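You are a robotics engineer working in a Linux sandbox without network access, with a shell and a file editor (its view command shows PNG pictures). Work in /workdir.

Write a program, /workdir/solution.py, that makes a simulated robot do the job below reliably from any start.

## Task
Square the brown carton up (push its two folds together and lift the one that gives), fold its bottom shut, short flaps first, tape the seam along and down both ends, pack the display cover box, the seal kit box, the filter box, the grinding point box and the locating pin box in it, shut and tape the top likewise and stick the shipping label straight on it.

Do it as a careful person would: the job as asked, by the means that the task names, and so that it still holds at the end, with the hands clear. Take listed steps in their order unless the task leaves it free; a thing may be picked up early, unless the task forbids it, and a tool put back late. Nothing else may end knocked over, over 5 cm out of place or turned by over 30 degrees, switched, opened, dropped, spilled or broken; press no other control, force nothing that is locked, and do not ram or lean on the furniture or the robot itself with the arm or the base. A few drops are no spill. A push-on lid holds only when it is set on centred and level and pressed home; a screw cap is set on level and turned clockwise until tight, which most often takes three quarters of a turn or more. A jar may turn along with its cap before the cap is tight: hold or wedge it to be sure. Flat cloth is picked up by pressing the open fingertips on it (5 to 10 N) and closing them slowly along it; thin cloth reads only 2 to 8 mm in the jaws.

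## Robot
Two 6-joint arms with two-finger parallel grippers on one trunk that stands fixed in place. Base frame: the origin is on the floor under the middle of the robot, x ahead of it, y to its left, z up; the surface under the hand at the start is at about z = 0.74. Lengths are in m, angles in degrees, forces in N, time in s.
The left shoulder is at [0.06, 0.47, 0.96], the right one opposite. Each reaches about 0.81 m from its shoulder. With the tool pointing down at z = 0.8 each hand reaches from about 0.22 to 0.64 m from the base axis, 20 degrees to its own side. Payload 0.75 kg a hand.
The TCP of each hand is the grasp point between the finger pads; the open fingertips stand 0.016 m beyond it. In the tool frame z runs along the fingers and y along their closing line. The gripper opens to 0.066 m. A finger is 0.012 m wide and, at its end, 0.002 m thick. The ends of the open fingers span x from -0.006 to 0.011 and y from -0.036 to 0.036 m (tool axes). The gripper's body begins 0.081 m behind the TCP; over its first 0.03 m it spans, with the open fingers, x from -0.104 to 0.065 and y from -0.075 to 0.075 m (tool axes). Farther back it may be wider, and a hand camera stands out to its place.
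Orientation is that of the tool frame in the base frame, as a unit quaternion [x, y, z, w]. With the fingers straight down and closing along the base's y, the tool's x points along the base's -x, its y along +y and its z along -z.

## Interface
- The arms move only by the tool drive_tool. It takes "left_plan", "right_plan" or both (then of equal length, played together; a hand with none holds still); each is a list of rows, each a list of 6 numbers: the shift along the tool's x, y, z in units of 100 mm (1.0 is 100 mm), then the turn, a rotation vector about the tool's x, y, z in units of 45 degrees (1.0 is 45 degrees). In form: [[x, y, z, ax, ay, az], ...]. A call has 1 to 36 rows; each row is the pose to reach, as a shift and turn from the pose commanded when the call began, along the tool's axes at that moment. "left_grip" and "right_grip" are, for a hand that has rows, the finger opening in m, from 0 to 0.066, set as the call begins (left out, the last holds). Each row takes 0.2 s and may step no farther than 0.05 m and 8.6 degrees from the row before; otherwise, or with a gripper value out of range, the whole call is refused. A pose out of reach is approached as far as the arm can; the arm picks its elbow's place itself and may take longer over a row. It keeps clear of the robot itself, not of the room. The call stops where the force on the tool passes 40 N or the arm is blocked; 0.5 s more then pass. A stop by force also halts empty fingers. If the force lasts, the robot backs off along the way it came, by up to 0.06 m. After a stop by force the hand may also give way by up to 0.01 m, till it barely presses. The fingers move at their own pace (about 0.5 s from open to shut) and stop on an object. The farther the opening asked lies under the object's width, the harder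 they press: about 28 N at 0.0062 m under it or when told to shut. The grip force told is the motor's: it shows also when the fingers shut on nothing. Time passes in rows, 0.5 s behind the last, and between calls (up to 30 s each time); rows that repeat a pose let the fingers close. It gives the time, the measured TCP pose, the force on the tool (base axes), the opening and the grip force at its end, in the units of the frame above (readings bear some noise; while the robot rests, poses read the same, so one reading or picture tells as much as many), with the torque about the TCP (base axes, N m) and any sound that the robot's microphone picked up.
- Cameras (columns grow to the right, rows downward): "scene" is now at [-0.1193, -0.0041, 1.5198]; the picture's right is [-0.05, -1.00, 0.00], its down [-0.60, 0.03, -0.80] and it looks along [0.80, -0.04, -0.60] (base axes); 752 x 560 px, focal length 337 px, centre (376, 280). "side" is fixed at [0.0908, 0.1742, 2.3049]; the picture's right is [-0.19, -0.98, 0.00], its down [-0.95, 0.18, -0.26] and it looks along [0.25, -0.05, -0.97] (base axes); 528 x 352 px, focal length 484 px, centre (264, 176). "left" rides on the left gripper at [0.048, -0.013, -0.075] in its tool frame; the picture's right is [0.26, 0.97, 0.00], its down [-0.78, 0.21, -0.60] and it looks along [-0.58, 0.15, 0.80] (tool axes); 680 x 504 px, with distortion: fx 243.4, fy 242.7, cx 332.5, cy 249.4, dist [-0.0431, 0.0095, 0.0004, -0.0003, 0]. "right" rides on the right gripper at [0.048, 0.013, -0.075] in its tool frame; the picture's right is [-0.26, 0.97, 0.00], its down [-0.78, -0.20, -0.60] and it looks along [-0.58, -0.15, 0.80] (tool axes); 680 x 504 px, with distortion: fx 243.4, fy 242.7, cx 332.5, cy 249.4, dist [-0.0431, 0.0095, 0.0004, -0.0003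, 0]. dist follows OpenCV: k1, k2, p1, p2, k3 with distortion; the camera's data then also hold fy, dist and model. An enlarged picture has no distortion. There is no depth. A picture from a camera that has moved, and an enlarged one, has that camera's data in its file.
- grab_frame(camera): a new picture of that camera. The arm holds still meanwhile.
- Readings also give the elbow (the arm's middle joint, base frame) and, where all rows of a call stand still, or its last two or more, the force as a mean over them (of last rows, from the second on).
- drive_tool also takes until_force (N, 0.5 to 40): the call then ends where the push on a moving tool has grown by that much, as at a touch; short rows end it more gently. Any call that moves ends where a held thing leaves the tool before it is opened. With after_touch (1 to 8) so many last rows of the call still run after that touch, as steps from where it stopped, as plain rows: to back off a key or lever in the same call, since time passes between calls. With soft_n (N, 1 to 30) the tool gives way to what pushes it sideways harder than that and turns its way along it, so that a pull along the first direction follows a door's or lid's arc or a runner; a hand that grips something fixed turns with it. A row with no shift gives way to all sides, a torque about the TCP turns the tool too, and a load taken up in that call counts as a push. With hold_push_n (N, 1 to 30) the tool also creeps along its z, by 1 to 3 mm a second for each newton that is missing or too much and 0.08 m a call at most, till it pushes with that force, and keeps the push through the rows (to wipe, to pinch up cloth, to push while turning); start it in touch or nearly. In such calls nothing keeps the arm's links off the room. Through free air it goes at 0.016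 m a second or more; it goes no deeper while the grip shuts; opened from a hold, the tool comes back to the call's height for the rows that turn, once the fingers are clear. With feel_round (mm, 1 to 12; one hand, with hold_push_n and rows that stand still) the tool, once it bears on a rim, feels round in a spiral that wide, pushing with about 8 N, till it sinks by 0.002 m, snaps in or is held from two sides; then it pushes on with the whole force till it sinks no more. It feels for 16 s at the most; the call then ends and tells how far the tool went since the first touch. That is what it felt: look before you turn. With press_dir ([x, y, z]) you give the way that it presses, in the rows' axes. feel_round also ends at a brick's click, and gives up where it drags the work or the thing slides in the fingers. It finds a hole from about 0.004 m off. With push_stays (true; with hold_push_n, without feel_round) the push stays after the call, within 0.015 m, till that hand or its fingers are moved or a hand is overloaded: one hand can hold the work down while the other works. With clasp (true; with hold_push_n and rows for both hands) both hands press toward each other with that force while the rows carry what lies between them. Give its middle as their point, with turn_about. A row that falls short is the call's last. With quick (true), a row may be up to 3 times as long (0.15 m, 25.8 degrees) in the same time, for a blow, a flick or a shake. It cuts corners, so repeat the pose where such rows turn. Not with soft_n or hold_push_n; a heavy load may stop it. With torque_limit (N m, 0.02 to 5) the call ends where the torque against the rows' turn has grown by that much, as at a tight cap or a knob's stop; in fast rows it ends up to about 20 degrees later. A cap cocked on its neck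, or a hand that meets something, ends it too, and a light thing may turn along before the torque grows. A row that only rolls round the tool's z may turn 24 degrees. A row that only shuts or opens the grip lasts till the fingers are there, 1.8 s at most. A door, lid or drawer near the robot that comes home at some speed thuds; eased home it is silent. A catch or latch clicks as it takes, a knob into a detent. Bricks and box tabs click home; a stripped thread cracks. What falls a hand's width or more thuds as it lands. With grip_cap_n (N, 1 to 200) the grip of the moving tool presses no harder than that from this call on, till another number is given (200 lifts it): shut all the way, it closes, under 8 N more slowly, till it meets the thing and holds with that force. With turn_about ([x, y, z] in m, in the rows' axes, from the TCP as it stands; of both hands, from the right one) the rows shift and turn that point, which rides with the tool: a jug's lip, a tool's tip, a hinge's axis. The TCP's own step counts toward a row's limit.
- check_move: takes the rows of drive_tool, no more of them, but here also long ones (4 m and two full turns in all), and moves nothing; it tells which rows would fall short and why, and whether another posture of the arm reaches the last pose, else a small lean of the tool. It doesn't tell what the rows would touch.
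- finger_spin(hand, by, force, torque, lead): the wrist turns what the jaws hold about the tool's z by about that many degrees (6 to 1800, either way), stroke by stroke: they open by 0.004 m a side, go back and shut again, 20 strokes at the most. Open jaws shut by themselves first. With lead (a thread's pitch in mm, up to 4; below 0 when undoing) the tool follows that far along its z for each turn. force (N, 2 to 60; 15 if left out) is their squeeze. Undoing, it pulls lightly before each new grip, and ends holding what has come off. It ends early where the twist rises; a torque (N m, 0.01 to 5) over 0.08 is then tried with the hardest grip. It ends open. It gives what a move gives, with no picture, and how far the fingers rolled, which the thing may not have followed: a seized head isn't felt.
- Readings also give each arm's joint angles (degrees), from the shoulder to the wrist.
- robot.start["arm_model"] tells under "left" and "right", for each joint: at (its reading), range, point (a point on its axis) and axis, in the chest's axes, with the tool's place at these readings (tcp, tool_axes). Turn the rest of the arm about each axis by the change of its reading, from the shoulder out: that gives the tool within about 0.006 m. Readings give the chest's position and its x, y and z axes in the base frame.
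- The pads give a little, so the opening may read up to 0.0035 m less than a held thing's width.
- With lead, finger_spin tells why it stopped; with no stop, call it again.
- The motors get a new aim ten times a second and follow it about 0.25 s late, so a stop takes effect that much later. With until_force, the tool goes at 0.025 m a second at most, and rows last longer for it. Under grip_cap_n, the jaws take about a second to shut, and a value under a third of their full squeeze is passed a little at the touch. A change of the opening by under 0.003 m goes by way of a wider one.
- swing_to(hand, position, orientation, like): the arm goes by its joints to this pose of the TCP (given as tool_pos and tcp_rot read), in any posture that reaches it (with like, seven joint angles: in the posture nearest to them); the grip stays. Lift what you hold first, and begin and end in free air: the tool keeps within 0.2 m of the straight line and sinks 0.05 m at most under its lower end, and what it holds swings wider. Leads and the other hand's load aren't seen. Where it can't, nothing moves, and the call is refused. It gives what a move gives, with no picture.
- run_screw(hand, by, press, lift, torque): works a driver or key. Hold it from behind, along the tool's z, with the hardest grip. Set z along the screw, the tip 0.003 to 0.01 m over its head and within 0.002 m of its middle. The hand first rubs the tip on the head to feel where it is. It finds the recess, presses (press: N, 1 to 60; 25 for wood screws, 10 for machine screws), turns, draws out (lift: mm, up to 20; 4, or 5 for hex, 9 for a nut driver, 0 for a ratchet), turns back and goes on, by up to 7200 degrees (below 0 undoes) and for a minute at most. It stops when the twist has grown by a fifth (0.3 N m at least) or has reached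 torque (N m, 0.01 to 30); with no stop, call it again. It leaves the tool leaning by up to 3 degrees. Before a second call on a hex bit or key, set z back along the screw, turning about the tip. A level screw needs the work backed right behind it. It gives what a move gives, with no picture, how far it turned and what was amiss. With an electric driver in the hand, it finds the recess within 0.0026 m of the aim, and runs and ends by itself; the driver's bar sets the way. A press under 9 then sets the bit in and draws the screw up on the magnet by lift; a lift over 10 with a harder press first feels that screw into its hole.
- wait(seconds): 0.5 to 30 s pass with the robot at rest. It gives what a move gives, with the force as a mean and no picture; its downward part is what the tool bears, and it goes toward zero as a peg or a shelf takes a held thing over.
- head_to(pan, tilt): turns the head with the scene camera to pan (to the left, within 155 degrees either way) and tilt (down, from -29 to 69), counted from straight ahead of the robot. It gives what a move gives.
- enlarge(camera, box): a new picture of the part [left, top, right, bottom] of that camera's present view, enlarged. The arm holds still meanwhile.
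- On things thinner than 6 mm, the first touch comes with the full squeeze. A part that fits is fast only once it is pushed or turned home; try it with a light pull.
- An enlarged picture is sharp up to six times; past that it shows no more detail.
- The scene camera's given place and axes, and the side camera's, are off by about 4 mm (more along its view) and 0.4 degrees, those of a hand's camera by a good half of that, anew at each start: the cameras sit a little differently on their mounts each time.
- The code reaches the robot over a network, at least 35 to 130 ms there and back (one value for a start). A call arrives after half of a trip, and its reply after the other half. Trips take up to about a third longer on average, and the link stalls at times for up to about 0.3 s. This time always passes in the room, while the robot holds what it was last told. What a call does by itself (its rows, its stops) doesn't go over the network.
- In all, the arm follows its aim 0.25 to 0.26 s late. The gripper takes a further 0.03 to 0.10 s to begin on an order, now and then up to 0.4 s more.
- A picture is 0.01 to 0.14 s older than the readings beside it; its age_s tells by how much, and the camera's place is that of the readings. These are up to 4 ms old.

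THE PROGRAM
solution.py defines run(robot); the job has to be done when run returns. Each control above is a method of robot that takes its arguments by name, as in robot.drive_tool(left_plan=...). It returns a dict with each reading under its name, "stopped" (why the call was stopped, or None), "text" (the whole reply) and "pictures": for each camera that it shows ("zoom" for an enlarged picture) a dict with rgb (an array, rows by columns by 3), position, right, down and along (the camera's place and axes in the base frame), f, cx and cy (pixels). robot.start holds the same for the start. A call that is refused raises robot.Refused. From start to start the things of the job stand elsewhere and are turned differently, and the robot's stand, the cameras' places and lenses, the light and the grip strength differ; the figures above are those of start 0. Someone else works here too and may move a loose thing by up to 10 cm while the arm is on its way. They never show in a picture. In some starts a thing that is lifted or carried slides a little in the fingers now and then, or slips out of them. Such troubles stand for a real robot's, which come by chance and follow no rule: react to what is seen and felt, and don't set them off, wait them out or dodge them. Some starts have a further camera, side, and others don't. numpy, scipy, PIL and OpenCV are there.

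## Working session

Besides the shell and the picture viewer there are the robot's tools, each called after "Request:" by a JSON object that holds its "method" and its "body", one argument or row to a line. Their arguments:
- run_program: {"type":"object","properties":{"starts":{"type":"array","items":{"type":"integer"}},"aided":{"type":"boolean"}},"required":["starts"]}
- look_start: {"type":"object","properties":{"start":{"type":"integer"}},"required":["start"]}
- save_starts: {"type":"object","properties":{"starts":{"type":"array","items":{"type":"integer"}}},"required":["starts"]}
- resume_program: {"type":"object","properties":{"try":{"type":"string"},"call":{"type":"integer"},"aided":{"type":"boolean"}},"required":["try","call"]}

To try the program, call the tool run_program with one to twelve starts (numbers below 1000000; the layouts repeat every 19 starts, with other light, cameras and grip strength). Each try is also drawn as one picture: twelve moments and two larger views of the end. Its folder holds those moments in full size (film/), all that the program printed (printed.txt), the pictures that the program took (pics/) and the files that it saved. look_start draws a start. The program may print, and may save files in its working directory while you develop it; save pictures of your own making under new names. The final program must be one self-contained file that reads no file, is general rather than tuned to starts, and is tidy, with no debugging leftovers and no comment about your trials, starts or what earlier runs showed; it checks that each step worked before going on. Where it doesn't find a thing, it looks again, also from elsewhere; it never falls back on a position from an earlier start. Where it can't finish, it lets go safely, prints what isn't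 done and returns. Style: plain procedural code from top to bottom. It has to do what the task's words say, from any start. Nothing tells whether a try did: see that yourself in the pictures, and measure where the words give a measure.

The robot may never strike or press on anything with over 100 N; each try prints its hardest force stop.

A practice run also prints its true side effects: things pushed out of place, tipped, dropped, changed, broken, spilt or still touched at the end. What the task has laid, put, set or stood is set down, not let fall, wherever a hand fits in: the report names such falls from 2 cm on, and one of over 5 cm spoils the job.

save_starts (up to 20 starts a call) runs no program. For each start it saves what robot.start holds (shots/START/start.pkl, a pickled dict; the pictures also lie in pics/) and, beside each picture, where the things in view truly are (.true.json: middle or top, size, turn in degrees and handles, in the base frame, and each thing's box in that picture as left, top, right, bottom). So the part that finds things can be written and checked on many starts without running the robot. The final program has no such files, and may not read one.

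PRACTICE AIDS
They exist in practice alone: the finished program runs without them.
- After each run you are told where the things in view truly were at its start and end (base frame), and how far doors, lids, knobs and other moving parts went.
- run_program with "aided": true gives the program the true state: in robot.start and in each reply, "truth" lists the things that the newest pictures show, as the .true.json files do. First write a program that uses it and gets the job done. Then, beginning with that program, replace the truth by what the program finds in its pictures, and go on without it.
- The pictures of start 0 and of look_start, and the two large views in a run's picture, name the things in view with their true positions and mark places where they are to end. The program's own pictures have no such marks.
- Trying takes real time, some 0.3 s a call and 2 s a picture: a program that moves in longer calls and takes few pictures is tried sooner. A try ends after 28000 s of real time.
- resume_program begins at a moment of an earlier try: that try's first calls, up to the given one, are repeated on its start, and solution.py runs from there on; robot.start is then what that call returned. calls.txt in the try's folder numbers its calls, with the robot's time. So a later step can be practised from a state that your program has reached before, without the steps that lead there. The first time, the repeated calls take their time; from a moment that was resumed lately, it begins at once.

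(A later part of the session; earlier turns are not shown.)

Request:
{"method": "run_program", "body": {
  "starts": [67,68,70,71,72,73,75,80,82,84,85,93]
}}

```text
start 67: the program ran to its end; ended at 684 s after 510 calls; force stops 0; side effects: none; picture: runs/092_start67/film.png
truly, at the start (base frame, m): brown carton middle [0.452, 0.092, 0.742], turned -97.0 degrees; display cover box middle [0.434, 0.333, 0.752], turned -156.0 degrees; brown carton inside top [0.408, 0.098, 0.818], turned -97.0 degrees; seal kit box middle [0.307, 0.431, 0.752], turned -101.0 degrees; filter box middle [0.448, 0.479, 0.758], turned -98.0 degrees; grinding point box middle [0.291, 0.316, 0.751], turned 115.0 degrees; locating pin box middle [0.354, -0.518, 0.754], turned -25.0 degrees; shipping label middle [0.603, 0.327, 0.815], turned -106.0 degrees; brown carton back bottom flap middle [0.345, -0.045, 0.751], turned to 0.0 degrees (shut 90.0, open 0.0); brown carton front bottom flap middle [0.364, 0.104, 0.742], turned to 0.0 degrees (shut 90.0, open 0.0); brown carton back wall middle [0.433, -0.056, 0.751], turned to 178.0 degrees (shut 90.0, open 0.0); label feeder middle [0.628, 0.319, 0.777], turned -106.0 degrees; brown carton left bottom flap middle [0.372, 0.138, 0.748], turned to 0.0 degrees (shut 90.0, open 0.0); brown carton left wall middle [0.457, 0.127, 0.748], turned to 2.0 degrees (shut 90.0, open 0.0); brown carton back top flap middle [0.521, -0.068, 0.751], turned to 0.0 degrees (shut 90.0, open 0.0); brown carton front top flap middle [0.54, 0.081, 0.742], turned to 0.0 degrees (shut 90.0, open 0.0)
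truly, at the end (base frame, m): brown carton middle [0.35, -0.101, 0.866], turned -26.0 degrees; display cover box middle [0.434, 0.333, 0.752], turned -156.0 degrees; brown carton inside top [0.383, -0.032, 0.911], turned -26.0 degrees; seal kit box middle [0.307, 0.431, 0.752], turned -101.0 degrees; filter box middle [0.448, 0.479, 0.758], turned -98.0 degrees; grinding point box middle [0.291, 0.316, 0.751], turned 115.0 degrees; locating pin box middle [0.354, -0.518, 0.754], turned -25.0 degrees; shipping label middle [0.603, 0.327, 0.815], turned -106.0 degrees; red tape gun middle [0.462, -0.343, 0.769], turned 5.0 degrees; label feeder middle [0.628, 0.319, 0.777], turned -106.0 degrees
truly, parts that move: brown carton back bottom flap turns from 90 (shut) to 0 (open) degrees: 0 at the start, 0 to 90.3 on the way, 90.3 at the end; brown carton front bottom flap turns from 90 (shut) to 0 (open) degrees: 0 at the start, 0 to 90.4 on the way, 89.9 at the end; brown carton back wall turns from 90 (shut) to 0 (open) degrees: 178 at the start, 45 to 178 on the way, 92.6 at the end; brown carton left bottom flap turns from 90 (shut) to 0 (open) degrees: 0 at the start, 0 to 148.4 on the way, 90.1 at the end; brown carton left wall turns from 90 (shut) to 0 (open) degrees: 2 at the start, 2 to 135 on the way, 87.4 at the end; brown carton back top flap turns from 90 (shut) to 0 (open) degrees: 0 at the start, -3 to 1.4 on the way, 0.6 at the end; brown carton front top flap turns from 90 (shut) to 0 (open) degrees: 0 at the start, -0.1 to 2.1 on the way, 0.2 at the end; brown carton left top flap turns from 90 (shut) to 0 (open) degrees: 0 at the start, 0 to 0 on the way, -0 at the end

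start 68: the program ran to its end; ended at 755 s after 520 calls; force stops 0; side effects: none; picture: runs/092_start68/film.png
truly, at the start (base frame, m): brown carton middle [0.39, 0.129, 0.742], turned -109.0 degrees; display cover box middle [0.257, 0.438, 0.752], turned -25.0 degrees; brown carton inside top [0.348, 0.144, 0.818], turned -109.0 degrees; seal kit box middle [0.412, 0.317, 0.752], turned -158.0 degrees; filter box middle [0.385, 0.464, 0.758], turned 51.0 degrees; grinding point box middle [0.244, 0.567, 0.751], turned 132.0 degrees; locating pin box middle [0.292, -0.447, 0.754], turned -122.0 degrees; shipping label middle [0.5, 0.37, 0.815], turned -90.0 degrees; brown carton back bottom flap middle [0.257, 0.017, 0.751], turned to 0.0 degrees (shut 90.0, open 0.0); brown carton back wall middle [0.341, -0.012, 0.751], turned to 178.0 degrees (shut 90.0, open 0.0); brown carton front bottom flap middle [0.306, 0.159, 0.742], turned to 0.0 degrees (shut 90.0, open 0.0); brown carton back top flap middle [0.424, -0.042, 0.751], turned to 0.0 degrees (shut 90.0, open 0.0); brown carton left bottom flap middle [0.322, 0.19, 0.748], turned to 0.0 degrees (shut 90.0, open 0.0); brown carton left wall middle [0.402, 0.162, 0.748], turned to 2.0 degrees (shut 90.0, open 0.0); brown carton front top flap middle [0.474, 0.1, 0.742], turned to 0.0 degrees (shut 90.0, open 0.0); brown carton left top flap middle [0.482, 0.134, 0.748], turned to 0.0 degrees (shut 90.0, open 0.0)
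truly, at the end (base frame, m): brown carton middle [0.357, -0.059, 0.792], turned 158.0 degrees; display cover box middle [0.39, 0.017, 0.755], turned -111.0 degrees; brown carton inside top [0.385, 0.012, 0.748], turned 158.0 degrees; filter box middle [0.4, 0.041, 0.785], turned 68.0 degrees; grinding point box middle [0.328, 0.05, 0.758], turned 68.0 degrees; locating pin box middle [0.374, -0.017, 0.781], turned -21.0 degrees; shipping label middle [0.395, 0.044, 0.845], turned -111.0 degrees; label feeder middle [0.526, 0.37, 0.777], turned -90.0 degrees; red tape gun middle [0.396, -0.272, 0.769], turned 12.0 degrees
truly, parts that move: brown carton back bottom flap turns from 90 (shut) to 0 (open) degrees: 0 at the start, 0 to 90.4 on the way, 90 at the end; brown carton back wall turns from 90 (shut) to 0 (open) degrees: 178 at the start, 45 to 178 on the way, 92.1 at the end; brown carton front bottom flap turns from 90 (shut) to 0 (open) degrees: 0 at the start, -0.4 to 90.5 on the way, 90 at the end; brown carton back top flap turns from 90 (shut) to 0 (open) degrees: 0 at the start, -115.5 to 90.4 on the way, 90.3 at the end; brown carton left bottom flap turns from 90 (shut) to 0 (open) degrees: 0 at the start, 0 to 148.8 on the way, 89.7 at the end; brown carton left wall turns from 90 (shut) to 0 (open) degrees: 2 at the start, 2 to 94.4 on the way, 87.9 at the end; brown carton front top flap turns from 90 (shut) to 0 (open) degrees: 0 at the start, -117.1 to 90.5 on the way, 90.3 at the end; brown carton left top flap turns from 90 (shut) to 0 (open) degrees: 0 at the start, 0 to 150.8 on the way, 91.5 at the end

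start 70: the program ran to its end; ended at 719 s after 531 calls; force stops 0; side effects: none; picture: runs/092_start70/film.png
truly, at the start (base frame, m): brown carton middle [0.465, 0.125, 0.742], turned -90.0 degrees; display cover box middle [0.365, 0.35, 0.752], turned -90.0 degrees; brown carton inside top [0.42, 0.125, 0.818], turned -90.0 degrees; seal kit box middle [0.448, 0.422, 0.752], turned 3.0 degrees; filter box middle [0.468, 0.499, 0.758], turned 61.0 degrees; grinding point box middle [0.48, 0.349, 0.751], turned 47.0 degrees; locating pin box middle [0.341, -0.442, 0.754], turned 92.0 degrees; shipping label middle [0.6, 0.37, 0.815], turned -90.0 degrees; brown carton back bottom flap middle [0.376, -0.025, 0.751], turned to 0.0 degrees (shut 90.0, open 0.0); brown carton back wall middle [0.465, -0.025, 0.751], turned to 178.0 degrees (shut 90.0, open 0.0); brown carton front bottom flap middle [0.376, 0.125, 0.742], turned to 0.0 degrees (shut 90.0, open 0.0); brown carton left bottom flap middle [0.38, 0.16, 0.748], turned to 0.0 degrees (shut 90.0, open 0.0); brown carton back top flap middle [0.554, -0.025, 0.751], turned to 0.0 degrees (shut 90.0, open 0.0); brown carton left wall middle [0.465, 0.16, 0.748], turned to 2.0 degrees (shut 90.0, open 0.0); brown carton front top flap middle [0.554, 0.125, 0.742], turned to 0.0 degrees (shut 90.0, open 0.0); brown carton left top flap middle [0.55, 0.16, 0.748], turned to 0.0 degrees (shut 90.0, open 0.0)
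truly, at the end (base frame, m): brown carton middle [0.357, -0.067, 0.792], turned 157.0 degrees; display cover box middle [0.393, 0.012, 0.757], turned -111.0 degrees; seal kit box middle [0.459, -0.007, 0.76], turned -112.0 degrees; filter box middle [0.405, 0.044, 0.787], turned 70.0 degrees; grinding point box middle [0.333, 0.044, 0.758], turned -111.0 degrees; locating pin box middle [0.372, -0.024, 0.783], turned 160.0 degrees; shipping label middle [0.401, 0.038, 0.845], turned -112.0 degrees; label feeder middle [0.626, 0.37, 0.777], turned -90.0 degrees; red tape gun middle [0.491, -0.273, 0.769], turned 14.0 degrees
truly, parts that move: brown carton back bottom flap turns from 90 (shut) to 0 (open) degrees: 0 at the start, 0 to 90.4 on the way, 90 at the end; brown carton back wall turns from 90 (shut) to 0 (open) degrees: 178 at the start, 45 to 178 on the way, 92.3 at the end; brown carton front bottom flap turns from 90 (shut) to 0 (open) degrees: 0 at the start, -0.7 to 90.4 on the way, 90 at the end; brown carton left bottom flap turns from 90 (shut) to 0 (open) degrees: 0 at the start, 0 to 149.2 on the way, 89.7 at the end; brown carton back top flap turns from 90 (shut) to 0 (open) degrees: 0 at the start, -119.7 to 90.4 on the way, 90.3 at the end; brown carton left wall turns from 90 (shut) to 0 (open) degrees: 2 at the start, 2 to 135 on the way, 87.7 at the end; brown carton front top flap turns from 90 (shut) to 0 (open) degrees: 0 at the start, -118.1 to 90.5 on the way, 90.3 at the end; brown carton left top flap turns from 90 (shut) to 0 (open) degrees: 0 at the start, 0 to 150.8 on the way, 91.5 at the end

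start 71: the program ran to its end; ended at 922 s after 625 calls; force stops 0; side effects: none; picture: runs/092_start71/film.png
truly, at the start (base frame, m): brown carton middle [0.465, 0.125, 0.742], turned -90.0 degrees; display cover box middle [0.48, 0.433, 0.752], turned -44.0 degrees; brown carton inside top [0.42, 0.125, 0.818], turned -90.0 degrees; seal kit box middle [0.522, 0.284, 0.752], turned -87.0 degrees; filter box middle [0.339, 0.564, 0.758], turned 50.0 degrees; grinding point box middle [0.378, 0.313, 0.751], turned 41.0 degrees; locating pin box middle [0.401, -0.451, 0.754], turned -22.0 degrees; shipping label middle [0.6, 0.37, 0.815], turned -90.0 degrees; brown carton back bottom flap middle [0.376, -0.025, 0.751], turned to 0.0 degrees (shut 90.0, open 0.0); brown carton front bottom flap middle [0.376, 0.125, 0.742], turned to 0.0 degrees (shut 90.0, open 0.0); brown carton back wall middle [0.465, -0.025, 0.751], turned to 178.0 degrees (shut 90.0, open 0.0); brown carton left bottom flap middle [0.38, 0.16, 0.748], turned to 0.0 degrees (shut 90.0, open 0.0); brown carton left wall middle [0.465, 0.16, 0.748], turned to 2.0 degrees (shut 90.0, open 0.0); brown carton back top flap middle [0.554, -0.025, 0.751], turned to 0.0 degrees (shut 90.0, open 0.0); label feeder middle [0.626, 0.37, 0.777], turned -90.0 degrees; brown carton front top flap middle [0.554, 0.125, 0.742], turned to 0.0 degrees (shut 90.0, open 0.0)
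truly, at the end (base frame, m): brown carton middle [0.352, -0.058, 0.792], turned 158.0 degrees; display cover box middle [0.385, 0.023, 0.755], turned -109.0 degrees; brown carton inside top [0.382, 0.013, 0.748], turned 158.0 degrees; seal kit box middle [0.449, 0.005, 0.76], turned -110.0 degrees; filter box middle [0.396, 0.05, 0.785], turned 71.0 degrees; grinding point box middle [0.322, 0.052, 0.758], turned 71.0 degrees; locating pin box middle [0.37, -0.021, 0.781], turned -25.0 degrees; shipping label middle [0.389, 0.043, 0.845], turned -111.0 degrees; red tape gun middle [0.497, -0.277, 0.769], turned 8.0 degrees; label feeder middle [0.626, 0.37, 0.777], turned -90.0 degrees
truly, parts that move: brown carton back bottom flap turns from 90 (shut) to 0 (open) degrees: 0 at the start, 0 to 90.3 on the way, 90 at the end; brown carton front bottom flap turns from 90 (shut) to 0 (open) degrees: 0 at the start, 0 to 90.4 on the way, 90 at the end; brown carton back wall turns from 90 (shut) to 0 (open) degrees: 178 at the start, 45 to 178 on the way, 92.4 at the end; brown carton left bottom flap turns from 90 (shut) to 0 (open) degrees: 0 at the start, 0 to 148.6 on the way, 89.7 at the end; brown carton left wall turns from 90 (shut) to 0 (open) degrees: 2 at the start, 2 to 135 on the way, 87.6 at the end; brown carton back top flap turns from 90 (shut) to 0 (open) degrees: 0 at the start, -118.7 to 90.3 on the way, 90.3 at the end; brown carton front top flap turns from 90 (shut) to 0 (open) degrees: 0 at the start, -116.7 to 90.4 on the way, 90.2 at the end; brown carton left top flap turns from 90 (shut) to 0 (open) degrees: 0 at the start, 0 to 150.8 on the way, 91.2 at the end

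start 72: the program ran to its end; ended at 828 s after 582 calls; force stops 0; side effects: none; picture: runs/092_start72/film.png
truly, at the start (base frame, m): brown carton middle [0.446, 0.079, 0.742], turned -81.0 degrees; display cover box middle [0.379, 0.319, 0.752], turned 9.0 degrees; brown carton inside top [0.402, 0.072, 0.818], turned -81.0 degrees; seal kit box middle [0.481, 0.312, 0.752], turned -176.0 degrees; filter box middle [0.471, 0.428, 0.758], turned 67.0 degrees; grinding point box middle [0.415, 0.546, 0.751], turned -83.0 degrees; locating pin box middle [0.383, -0.492, 0.754], turned -99.0 degrees; shipping label middle [0.609, 0.33, 0.815], turned -70.0 degrees; brown carton back bottom flap middle [0.382, -0.083, 0.751], turned to 0.0 degrees (shut 90.0, open 0.0); brown carton back wall middle [0.47, -0.069, 0.751], turned to 178.0 degrees (shut 90.0, open 0.0); brown carton front bottom flap middle [0.358, 0.065, 0.742], turned to 0.0 degrees (shut 90.0, open 0.0); brown carton left bottom flap middle [0.356, 0.1, 0.748], turned to 0.0 degrees (shut 90.0, open 0.0); brown carton left wall middle [0.44, 0.114, 0.748], turned to 2.0 degrees (shut 90.0, open 0.0); brown carton back top flap middle [0.558, -0.054, 0.751], turned to 0.0 degrees (shut 90.0, open 0.0); brown carton left top flap middle [0.524, 0.128, 0.748], turned to 0.0 degrees (shut 90.0, open 0.0); brown carton front top flap middle [0.533, 0.094, 0.742], turned to 0.0 degrees (shut 90.0, open 0.0)
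truly, at the end (base frame, m): brown carton middle [0.348, -0.064, 0.792], turned 158.0 degrees; brown carton inside top [0.376, 0.008, 0.748], turned 158.0 degrees; seal kit box middle [0.442, -0.001, 0.76], turned 158.0 degrees; filter box middle [0.393, 0.042, 0.785], turned 68.0 degrees; grinding point box middle [0.321, 0.044, 0.758], turned -112.0 degrees; locating pin box middle [0.371, -0.029, 0.781], turned -21.0 degrees; shipping label middle [0.384, 0.041, 0.845], turned -111.0 degrees; red tape gun middle [0.504, -0.307, 0.769], turned -15.0 degrees; label feeder middle [0.633, 0.339, 0.777], turned -70.0 degrees
truly, parts that move: brown carton back bottom flap turns from 90 (shut) to 0 (open) degrees: 0 at the start, 0 to 90.4 on the way, 90 at the end; brown carton back wall turns from 90 (shut) to 0 (open) degrees: 178 at the start, 45 to 178 on the way, 92.3 at the end; brown carton front bottom flap turns from 90 (shut) to 0 (open) degrees: 0 at the start, -1.3 to 90.4 on the way, 90 at the end; brown carton left bottom flap turns from 90 (shut) to 0 (open) degrees: 0 at the start, 0 to 148.4 on the way, 89.7 at the end; brown carton left wall turns from 90 (shut) to 0 (open) degrees: 2 at the start, 2 to 135 on the way, 87.7 at the end; brown carton back top flap turns from 90 (shut) to 0 (open) degrees: 0 at the start, -119.6 to 90.4 on the way, 90.3 at the end; brown carton left top flap turns from 90 (shut) to 0 (open) degrees: 0 at the start, 0 to 150.9 on the way, 91.5 at the end; brown carton front top flap turns from 90 (shut) to 0 (open) degrees: 0 at the start, -118.5 to 90.5 on the way, 90.2 at the end

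start 73: the program ran to its end; ended at 658 s after 502 calls; force stops 0; side effects: none; picture: runs/092_start73/film.png
truly, at the start (base frame, m): brown carton middle [0.358, 0.083, 0.742], turned -92.0 degrees; display cover box middle [0.354, 0.332, 0.752], turned -74.0 degrees; brown carton inside top [0.313, 0.084, 0.818], turned -92.0 degrees; seal kit box middle [0.46, 0.492, 0.752], turned -147.0 degrees; filter box middle [0.48, 0.368, 0.758], turned 174.0 degrees; grinding point box middle [0.339, 0.46, 0.751], turned -42.0 degrees; locating pin box middle [0.304, -0.471, 0.754], turned 162.0 degrees; shipping label middle [0.611, 0.327, 0.815], turned -80.0 degrees; brown carton back bottom flap middle [0.264, -0.064, 0.751], turned to 0.0 degrees (shut 90.0, open 0.0); brown carton back wall middle [0.353, -0.067, 0.751], turned to 178.0 degrees (shut 90.0, open 0.0); brown carton front bottom flap middle [0.269, 0.086, 0.742], turned to 0.0 degrees (shut 90.0, open 0.0); brown carton left bottom flap middle [0.274, 0.121, 0.748], turned to 0.0 degrees (shut 90.0, open 0.0); brown carton left wall middle [0.359, 0.118, 0.748], turned to 2.0 degrees (shut 90.0, open 0.0); brown carton back top flap middle [0.442, -0.07, 0.751], turned to 0.0 degrees (shut 90.0, open 0.0); label feeder middle [0.636, 0.332, 0.777], turned -80.0 degrees; brown carton front top flap middle [0.447, 0.08, 0.742], turned to 0.0 degrees (shut 90.0, open 0.0)
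truly, at the end (base frame, m): brown carton middle [0.353, -0.103, 0.866], turned -24.0 degrees; display cover box middle [0.354, 0.332, 0.752], turned -74.0 degrees; brown carton inside top [0.384, -0.033, 0.911], turned -24.0 degrees; seal kit box middle [0.46, 0.492, 0.752], turned -147.0 degrees; filter box middle [0.48, 0.368, 0.758], turned 174.0 degrees; grinding point box middle [0.339, 0.46, 0.751], turned -42.0 degrees; locating pin box middle [0.304, -0.471, 0.754], turned 162.0 degrees; shipping label middle [0.611, 0.327, 0.815], turned -80.0 degrees; red tape gun middle [0.484, -0.31, 0.769], turned 1.0 degrees; label feeder middle [0.636, 0.332, 0.777], turned -80.0 degrees
truly, parts that move: brown carton back bottom flap turns from 90 (shut) to 0 (open) degrees: 0 at the start, 0 to 90.3 on the way, 90.3 at the end; brown carton back wall turns from 90 (shut) to 0 (open) degrees: 178 at the start, 45 to 178 on the way, 92.5 at the end; brown carton front bottom flap turns from 90 (shut) to 0 (open) degrees: 0 at the start, -0.4 to 90.4 on the way, 90.2 at the end; brown carton left bottom flap turns from 90 (shut) to 0 (open) degrees: 0 at the start, 0 to 148.8 on the way, 90.1 at the end; brown carton left wall turns from 90 (shut) to 0 (open) degrees: 2 at the start, 2 to 135 on the way, 87.5 at the end; brown carton back top flap turns from 90 (shut) to 0 (open) degrees: 0 at the start, -2.1 to 1.1 on the way, 0.8 at the end; brown carton front top flap turns from 90 (shut) to 0 (open) degrees: 0 at the start, 0 to 2.4 on the way, 0.4 at the end; brown carton left top flap turns from 90 (shut) to 0 (open) degrees: 0 at the start, 0 to 0 on the way, -0 at the end

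start 75: the program ran to its end; ended at 733 s after 523 calls; force stops 0; side effects: none; picture: runs/092_start75/film.png
truly, at the start (base frame, m): brown carton middle [0.459, 0.122, 0.742], turned -94.0 degrees; display cover box middle [0.423, 0.344, 0.752], turned -42.0 degrees; brown carton inside top [0.415, 0.125, 0.818], turned -94.0 degrees; seal kit box middle [0.579, 0.313, 0.752], turned -53.0 degrees; filter box middle [0.486, 0.58, 0.758], turned -156.0 degrees; grinding point box middle [0.403, 0.455, 0.751], turned -161.0 degrees; locating pin box middle [0.458, -0.461, 0.754], turned -55.0 degrees; shipping label middle [0.715, 0.374, 0.815], turned -121.0 degrees; brown carton back bottom flap middle [0.36, -0.022, 0.751], turned to 0.0 degrees (shut 90.0, open 0.0); brown carton back wall middle [0.449, -0.028, 0.751], turned to 178.0 degrees (shut 90.0, open 0.0); brown carton front bottom flap middle [0.37, 0.128, 0.742], turned to 0.0 degrees (shut 90.0, open 0.0); brown carton left bottom flap middle [0.377, 0.163, 0.748], turned to 0.0 degrees (shut 90.0, open 0.0); brown carton left wall middle [0.462, 0.157, 0.748], turned to 2.0 degrees (shut 90.0, open 0.0); brown carton back top flap middle [0.537, -0.034, 0.751], turned to 0.0 degrees (shut 90.0, open 0.0); brown carton front top flap middle [0.548, 0.115, 0.742], turned to 0.0 degrees (shut 90.0, open 0.0); brown carton left top flap middle [0.546, 0.151, 0.748], turned to 0.0 degrees (shut 90.0, open 0.0)
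truly, at the end (base frame, m): brown carton middle [0.385, -0.103, 0.866], turned -25.0 degrees; display cover box middle [0.423, 0.344, 0.752], turned -42.0 degrees; brown carton inside top [0.417, -0.034, 0.911], turned -25.0 degrees; seal kit box middle [0.579, 0.313, 0.752], turned -53.0 degrees; filter box middle [0.486, 0.58, 0.758], turned -156.0 degrees; grinding point box middle [0.403, 0.455, 0.751], turned -161.0 degrees; locating pin box middle [0.458, -0.461, 0.754], turned -55.0 degrees; shipping label middle [0.715, 0.374, 0.815], turned -121.0 degrees
truly, parts that move: brown carton back bottom flap turns from 90 (shut) to 0 (open) degrees: 0 at the start, 0 to 90.3 on the way, 90.3 at the end; brown carton back wall turns from 90 (shut) to 0 (open) degrees: 178 at the start, 45 to 178 on the way, 92.1 at the end; brown carton front bottom flap turns from 90 (shut) to 0 (open) degrees: 0 at the start, -1.2 to 90.4 on the way, 90.2 at the end; brown carton left bottom flap turns from 90 (shut) to 0 (open) degrees: 0 at the start, 0 to 148.1 on the way, 90 at the end; brown carton left wall turns from 90 (shut) to 0 (open) degrees: 2 at the start, 2 to 135 on the way, 87.9 at the end; brown carton back top flap turns from 90 (shut) to 0 (open) degrees: 0 at the start, -2.5 to 0.8 on the way, 0.7 at the end; brown carton front top flap turns from 90 (shut) to 0 (open) degrees: 0 at the start, 0 to 2.3 on the way, 0.3 at the end; brown carton left top flap turns from 90 (shut) to 0 (open) degrees: 0 at the start, 0 to 0 on the way, -0 at the end

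start 80: the program ran to its end; ended at 736 s after 534 calls; force stops 0; side effects: none; picture: runs/092_start80/film.png
truly, at the start (base frame, m): brown carton middle [0.43, 0.108, 0.742], turned -76.0 degrees; display cover box middle [0.411, 0.339, 0.752], turned 91.0 degrees; brown carton inside top [0.387, 0.097, 0.818], turned -76.0 degrees; seal kit box middle [0.406, 0.563, 0.752], turned 169.0 degrees; filter box middle [0.53, 0.32, 0.758], turned -117.0 degrees; grinding point box middle [0.512, 0.51, 0.751], turned -171.0 degrees; locating pin box middle [0.477, -0.409, 0.754], turned 41.0 degrees; shipping label middle [0.695, 0.338, 0.815], turned -82.0 degrees; brown carton back bottom flap middle [0.379, -0.059, 0.751], turned to 0.0 degrees (shut 90.0, open 0.0); brown carton back wall middle [0.466, -0.038, 0.751], turned to 178.0 degrees (shut 90.0, open 0.0); brown carton front bottom flap middle [0.344, 0.087, 0.742], turned to 0.0 degrees (shut 90.0, open 0.0); brown carton left bottom flap middle [0.34, 0.122, 0.748], turned to 0.0 degrees (shut 90.0, open 0.0); brown carton left wall middle [0.422, 0.142, 0.748], turned to 2.0 degrees (shut 90.0, open 0.0); brown carton back top flap middle [0.552, -0.017, 0.751], turned to 0.0 degrees (shut 90.0, open 0.0); brown carton front top flap middle [0.517, 0.129, 0.742], turned to 0.0 degrees (shut 90.0, open 0.0); brown carton left top flap middle [0.505, 0.162, 0.748], turned to 0.0 degrees (shut 90.0, open 0.0)
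truly, at the end (base frame, m): brown carton middle [0.368, -0.069, 0.792], turned 160.0 degrees; display cover box middle [0.399, 0.006, 0.757], turned 74.0 degrees; brown carton inside top [0.394, 0.003, 0.748], turned 160.0 degrees; seal kit box middle [0.468, -0.002, 0.76], turned 75.0 degrees; filter box middle [0.407, 0.044, 0.787], turned -106.0 degrees; grinding point box middle [0.339, 0.04, 0.758], turned 74.0 degrees; locating pin box middle [0.385, -0.028, 0.783], turned 162.0 degrees; shipping label middle [0.401, 0.034, 0.845], turned -107.0 degrees
truly, parts that move: brown carton back bottom flap turns from 90 (shut) to 0 (open) degrees: 0 at the start, 0 to 90.3 on the way, 90 at the end; brown carton back wall turns from 90 (shut) to 0 (open) degrees: 178 at the start, 45 to 178 on the way, 92.3 at the end; brown carton front bottom flap turns from 90 (shut) to 0 (open) degrees: 0 at the start, -0.7 to 90.3 on the way, 90 at the end; brown carton left bottom flap turns from 90 (shut) to 0 (open) degrees: 0 at the start, 0 to 148.5 on the way, 89.7 at the end; brown carton left wall turns from 90 (shut) to 0 (open) degrees: 2 at the start, 2 to 135 on the way, 87.7 at the end; brown carton back top flap turns from 90 (shut) to 0 (open) degrees: 0 at the start, -119.9 to 90.3 on the way, 90.3 at the end; brown carton front top flap turns from 90 (shut) to 0 (open) degrees: 0 at the start, -115.4 to 90.4 on the way, 90.2 at the end; brown carton left top flap turns from 90 (shut) to 0 (open) degrees: 0 at the start, 0 to 150.9 on the way, 91.4 at the end

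start 82: the program ran to its end; ended at 588 s after 430 calls; force stops 0; side effects: none; picture: runs/092_start82/film.png
truly, at the start (base frame, m): brown carton middle [0.465, 0.125, 0.742], turned -90.0 degrees; display cover box middle [0.365, 0.35, 0.752], turned -90.0 degrees; brown carton inside top [0.42, 0.125, 0.818], turned -90.0 degrees; seal kit box middle [0.402, 0.515, 0.752], turned 23.0 degrees; filter box middle [0.654, 0.24, 0.758], turned 138.0 degrees; grinding point box middle [0.444, 0.39, 0.751], turned 73.0 degrees; locating pin box middle [0.373, -0.477, 0.754], turned 142.0 degrees; shipping label middle [0.6, 0.37, 0.815], turned -90.0 degrees; label feeder middle [0.626, 0.37, 0.777], turned -90.0 degrees; brown carton back bottom flap middle [0.376, -0.025, 0.751], turned to 0.0 degrees (shut 90.0, open 0.0); brown carton left bottom flap middle [0.38, 0.16, 0.748], turned to 0.0 degrees (shut 90.0, open 0.0); brown carton left wall middle [0.465, 0.16, 0.748], turned to 2.0 degrees (shut 90.0, open 0.0); brown carton back wall middle [0.465, -0.025, 0.751], turned to 178.0 degrees (shut 90.0, open 0.0); brown carton front bottom flap middle [0.376, 0.125, 0.742], turned to 0.0 degrees (shut 90.0, open 0.0); brown carton left top flap middle [0.55, 0.16, 0.748], turned to 0.0 degrees (shut 90.0, open 0.0); brown carton back top flap middle [0.554, -0.025, 0.751], turned to 0.0 degrees (shut 90.0, open 0.0)
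truly, at the end (base frame, m): brown carton middle [0.223, -0.036, 0.86], turned -81.0 degrees; display cover box middle [0.365, 0.35, 0.752], turned -90.0 degrees; brown carton inside top [0.296, -0.024, 0.908], turned -81.0 degrees; seal kit box middle [0.402, 0.515, 0.752], turned 23.0 degrees; filter box middle [0.654, 0.24, 0.758], turned 138.0 degrees; grinding point box middle [0.444, 0.39, 0.751], turned 73.0 degrees; locating pin box middle [0.373, -0.477, 0.754], turned 142.0 degrees; shipping label middle [0.6, 0.37, 0.815], turned -90.0 degrees; label feeder middle [0.626, 0.37, 0.777], turned -90.0 degrees; red tape gun middle [0.519, -0.276, 0.769], turned 9.0 degrees
truly, parts that move: brown carton back bottom flap turns from 90 (shut) to 0 (open) degrees: 0 at the start, 0 to 90.4 on the way, 90.3 at the end; brown carton left bottom flap turns from 90 (shut) to 0 (open) degrees: 0 at the start, 0 to 147.1 on the way, 90.4 at the end; brown carton left wall turns from 90 (shut) to 0 (open) degrees: 2 at the start, 2 to 135 on the way, 87.4 at the end; brown carton back wall turns from 90 (shut) to 0 (open) degrees: 178 at the start, 45 to 178 on the way, 92.6 at the end; brown carton front bottom flap turns from 90 (shut) to 0 (open) degrees: 0 at the start, 0 to 90.3 on the way, 88.5 at the end; brown carton left top flap turns from 90 (shut) to 0 (open) degrees: 0 at the start, 0 to 1.2 on the way, 1.2 at the end; brown carton back top flap turns from 90 (shut) to 0 (open) degrees: 0 at the start, -4.2 to 5.4 on the way, 2.2 at the end; brown carton front top flap turns from 90 (shut) to 0 (open) degrees: 0 at the start, 0 to 3.6 on the way, 1.4 at the end

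start 84: the program ran to its end; ended at 735 s after 527 calls; force stops 0; side effects: none; picture: runs/092_start84/film.png
truly, at the start (base frame, m): brown carton middle [0.326, 0.074, 0.742], turned -93.0 degrees; display cover box middle [0.287, 0.354, 0.752], turned 143.0 degrees; brown carton inside top [0.281, 0.077, 0.818], turned -93.0 degrees; seal kit box middle [0.412, 0.31, 0.752], turned 110.0 degrees; filter box middle [0.281, 0.502, 0.758], turned 167.0 degrees; grinding point box middle [0.397, 0.41, 0.751], turned 158.0 degrees; locating pin box middle [0.263, -0.501, 0.754], turned 116.0 degrees; shipping label middle [0.521, 0.345, 0.815], turned -65.0 degrees; brown carton front bottom flap middle [0.237, 0.08, 0.742], turned to 0.0 degrees (shut 90.0, open 0.0); brown carton left wall middle [0.328, 0.109, 0.748], turned to 2.0 degrees (shut 90.0, open 0.0); brown carton back wall middle [0.317, -0.075, 0.751], turned to 178.0 degrees (shut 90.0, open 0.0); brown carton left bottom flap middle [0.243, 0.115, 0.748], turned to 0.0 degrees (shut 90.0, open 0.0); brown carton back bottom flap middle [0.228, -0.07, 0.751], turned to 0.0 degrees (shut 90.0, open 0.0); brown carton front top flap middle [0.414, 0.069, 0.742], turned to 0.0 degrees (shut 90.0, open 0.0); brown carton left top flap middle [0.413, 0.104, 0.748], turned to 0.0 degrees (shut 90.0, open 0.0); brown carton back top flap middle [0.405, -0.081, 0.751], turned to 0.0 degrees (shut 90.0, open 0.0)
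truly, at the end (base frame, m): brown carton middle [0.349, -0.066, 0.792], turned 156.0 degrees; display cover box middle [0.381, 0.006, 0.755], turned 65.0 degrees; brown carton inside top [0.38, 0.004, 0.748], turned 156.0 degrees; seal kit box middle [0.445, -0.004, 0.76], turned 65.0 degrees; filter box middle [0.398, 0.04, 0.785], turned 65.0 degrees; grinding point box middle [0.324, 0.044, 0.758], turned -115.0 degrees; locating pin box middle [0.364, -0.024, 0.781], turned 158.0 degrees; shipping label middle [0.393, 0.036, 0.845], turned -114.0 degrees; red tape gun middle [0.46, -0.343, 0.769], turned 4.0 degrees; label feeder middle [0.544, 0.357, 0.777], turned -65.0 degrees
truly, parts that move: brown carton front bottom flap turns from 90 (shut) to 0 (open) degrees: 0 at the start, -0.6 to 90.4 on the way, 90 at the end; brown carton left wall turns from 90 (shut) to 0 (open) degrees: 2 at the start, 2 to 135 on the way, 88.6 at the end; brown carton back wall turns from 90 (shut) to 0 (open) degrees: 178 at the start, 45 to 178 on the way, 91.4 at the end; brown carton left bottom flap turns from 90 (shut) to 0 (open) degrees: 0 at the start, 0 to 148.6 on the way, 89.7 at the end; brown carton back bottom flap turns from 90 (shut) to 0 (open) degrees: 0 at the start, 0 to 90.3 on the way, 90 at the end; brown carton front top flap turns from 90 (shut) to 0 (open) degrees: 0 at the start, -114 to 90.5 on the way, 90.2 at the end; brown carton left top flap turns from 90 (shut) to 0 (open) degrees: 0 at the start, 0 to 150.7 on the way, 91.5 at the end; brown carton back top flap turns from 90 (shut) to 0 (open) degrees: 0 at the start, -114.1 to 90.3 on the way, 90.3 at the end

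start 85: the program ran to its end; ended at 1389 s after 1021 calls; force stops 0; side effects: none; picture: runs/092_start85/film.png
truly, at the start (base frame, m): brown carton middle [0.365, 0.125, 0.742], turned -90.0 degrees; display cover box middle [0.272, 0.505, 0.752], turned -140.0 degrees; brown carton inside top [0.32, 0.125, 0.818], turned -90.0 degrees; seal kit box middle [0.482, 0.479, 0.752], turned 111.0 degrees; filter box middle [0.377, 0.296, 0.758], turned -62.0 degrees; grinding point box middle [0.383, 0.47, 0.751], turned 166.0 degrees; locating pin box middle [0.348, -0.465, 0.754], turned 28.0 degrees; shipping label middle [0.5, 0.37, 0.815], turned -90.0 degrees; brown carton back bottom flap middle [0.276, -0.025, 0.751], turned to 0.0 degrees (shut 90.0, open 0.0); brown carton back wall middle [0.365, -0.025, 0.751], turned to 178.0 degrees (shut 90.0, open 0.0); brown carton front bottom flap middle [0.276, 0.125, 0.742], turned to 0.0 degrees (shut 90.0, open 0.0); brown carton left bottom flap middle [0.28, 0.16, 0.748], turned to 0.0 degrees (shut 90.0, open 0.0); brown carton back top flap middle [0.454, -0.025, 0.751], turned to 0.0 degrees (shut 90.0, open 0.0); brown carton left wall middle [0.365, 0.16, 0.748], turned to 2.0 degrees (shut 90.0, open 0.0); brown carton front top flap middle [0.454, 0.125, 0.742], turned to 0.0 degrees (shut 90.0, open 0.0); brown carton left top flap middle [0.45, 0.16, 0.748], turned to 0.0 degrees (shut 90.0, open 0.0)
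truly, at the end (base frame, m): brown carton middle [0.351, -0.068, 0.792], turned 156.0 degrees; display cover box middle [0.382, 0.007, 0.755], turned 68.0 degrees; brown carton inside top [0.382, 0.003, 0.748], turned 156.0 degrees; seal kit box middle [0.447, -0.009, 0.76], turned 158.0 degrees; filter box middle [0.392, 0.034, 0.785], turned -112.0 degrees; grinding point box middle [0.321, 0.043, 0.758], turned 67.0 degrees; locating pin box middle [0.371, -0.028, 0.781], turned 158.0 degrees; shipping label middle [0.5, 0.37, 0.815], turned -90.0 degrees; label feeder middle [0.526, 0.37, 0.777], turned -90.0 degrees; red tape gun middle [0.397, -0.271, 0.769], turned 12.0 degrees
truly, parts that move: brown carton back bottom flap turns from 90 (shut) to 0 (open) degrees: 0 at the start, 0 to 90.3 on the way, 90 at the end; brown carton back wall turns from 90 (shut) to 0 (open) degrees: 178 at the start, 45 to 178 on the way, 92.2 at the end; brown carton front bottom flap turns from 90 (shut) to 0 (open) degrees: 0 at the start, -1.7 to 90.4 on the way, 90 at the end; brown carton left bottom flap turns from 90 (shut) to 0 (open) degrees: 0 at the start, 0 to 148.4 on the way, 89.7 at the end; brown carton back top flap turns from 90 (shut) to 0 (open) degrees: 0 at the start, -115.1 to 90.3 on the way, 90.3 at the end; brown carton left wall turns from 90 (shut) to 0 (open) degrees: 2 at the start, 2 to 135 on the way, 87.8 at the end; brown carton front top flap turns from 90 (shut) to 0 (open) degrees: 0 at the start, -117.8 to 90.4 on the way, 90.2 at the end; brown carton left top flap turns from 90 (shut) to 0 (open) degrees: 0 at the start, 0 to 150.8 on the way, 91.1 at the end

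start 93: the program ran to its end; ended at 709 s after 518 calls; force stops 0; side effects: none; picture: runs/092_start93/film.png
truly, at the start (base frame, m): brown carton middle [0.437, 0.112, 0.742], turned -87.0 degrees; display cover box middle [0.492, 0.31, 0.752], turned -161.0 degrees; brown carton inside top [0.392, 0.109, 0.818], turned -87.0 degrees; seal kit box middle [0.535, 0.424, 0.752], turned 140.0 degrees; filter box middle [0.518, 0.53, 0.758], turned -127.0 degrees; grinding point box middle [0.382, 0.364, 0.751], turned -30.0 degrees; locating pin box middle [0.553, -0.53, 0.754], turned -135.0 degrees; shipping label middle [0.682, 0.263, 0.815], turned -69.0 degrees; brown carton back bottom flap middle [0.356, -0.043, 0.751], turned to 0.0 degrees (shut 90.0, open 0.0); brown carton back wall middle [0.444, -0.038, 0.751], turned to 178.0 degrees (shut 90.0, open 0.0); brown carton front bottom flap middle [0.348, 0.107, 0.742], turned to 0.0 degrees (shut 90.0, open 0.0); brown carton left bottom flap middle [0.35, 0.142, 0.748], turned to 0.0 degrees (shut 90.0, open 0.0); brown carton left wall middle [0.435, 0.147, 0.748], turned to 2.0 degrees (shut 90.0, open 0.0); brown carton back top flap middle [0.533, -0.033, 0.751], turned to 0.0 degrees (shut 90.0, open 0.0); brown carton left top flap middle [0.52, 0.151, 0.748], turned to 0.0 degrees (shut 90.0, open 0.0); brown carton front top flap middle [0.525, 0.116, 0.742], turned to 0.0 degrees (shut 90.0, open 0.0)
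truly, at the end (base frame, m): brown carton middle [0.382, -0.069, 0.792], turned 156.0 degrees; display cover box middle [0.417, 0.008, 0.755], turned -109.0 degrees; brown carton inside top [0.414, 0.0, 0.748], turned 156.0 degrees; seal kit box middle [0.488, -0.007, 0.76], turned 72.0 degrees; filter box middle [0.43, 0.036, 0.785], turned -108.0 degrees; grinding point box middle [0.361, 0.045, 0.758], turned -109.0 degrees; locating pin box middle [0.404, -0.025, 0.781], turned -26.0 degrees; shipping label middle [0.428, 0.032, 0.845], turned -112.0 degrees; red tape gun middle [0.627, -0.34, 0.769], turned 2.0 degrees
truly, parts that move: brown carton back bottom flap turns from 90 (shut) to 0 (open) degrees: 0 at the start, 0 to 90.3 on the way, 90 at the end; brown carton back wall turns from 90 (shut) to 0 (open) degrees: 178 at the start, 45 to 178 on the way, 92.2 at the end; brown carton front bottom flap turns from 90 (shut) to 0 (open) degrees: 0 at the start, -0.3 to 90.4 on the way, 90 at the end; brown carton left bottom flap turns from 90 (shut) to 0 (open) degrees: 0 at the start, 0 to 147.7 on the way, 89.7 at the end; brown carton left wall turns from 90 (shut) to 0 (open) degrees: 2 at the start, 2 to 135 on the way, 87.8 at the end; brown carton back top flap turns from 90 (shut) to 0 (open) degrees: 0 at the start, -115.7 to 90.3 on the way, 90.3 at the end; brown carton left top flap turns from 90 (shut) to 0 (open) degrees: 0 at the start, -0.3 to 150.9 on the way, 91.3 at the end; brown carton front top flap turns from 90 (shut) to 0 (open) degrees: 0 at the start, -118.9 to 90.4 on the way, 90.2 at the end
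```

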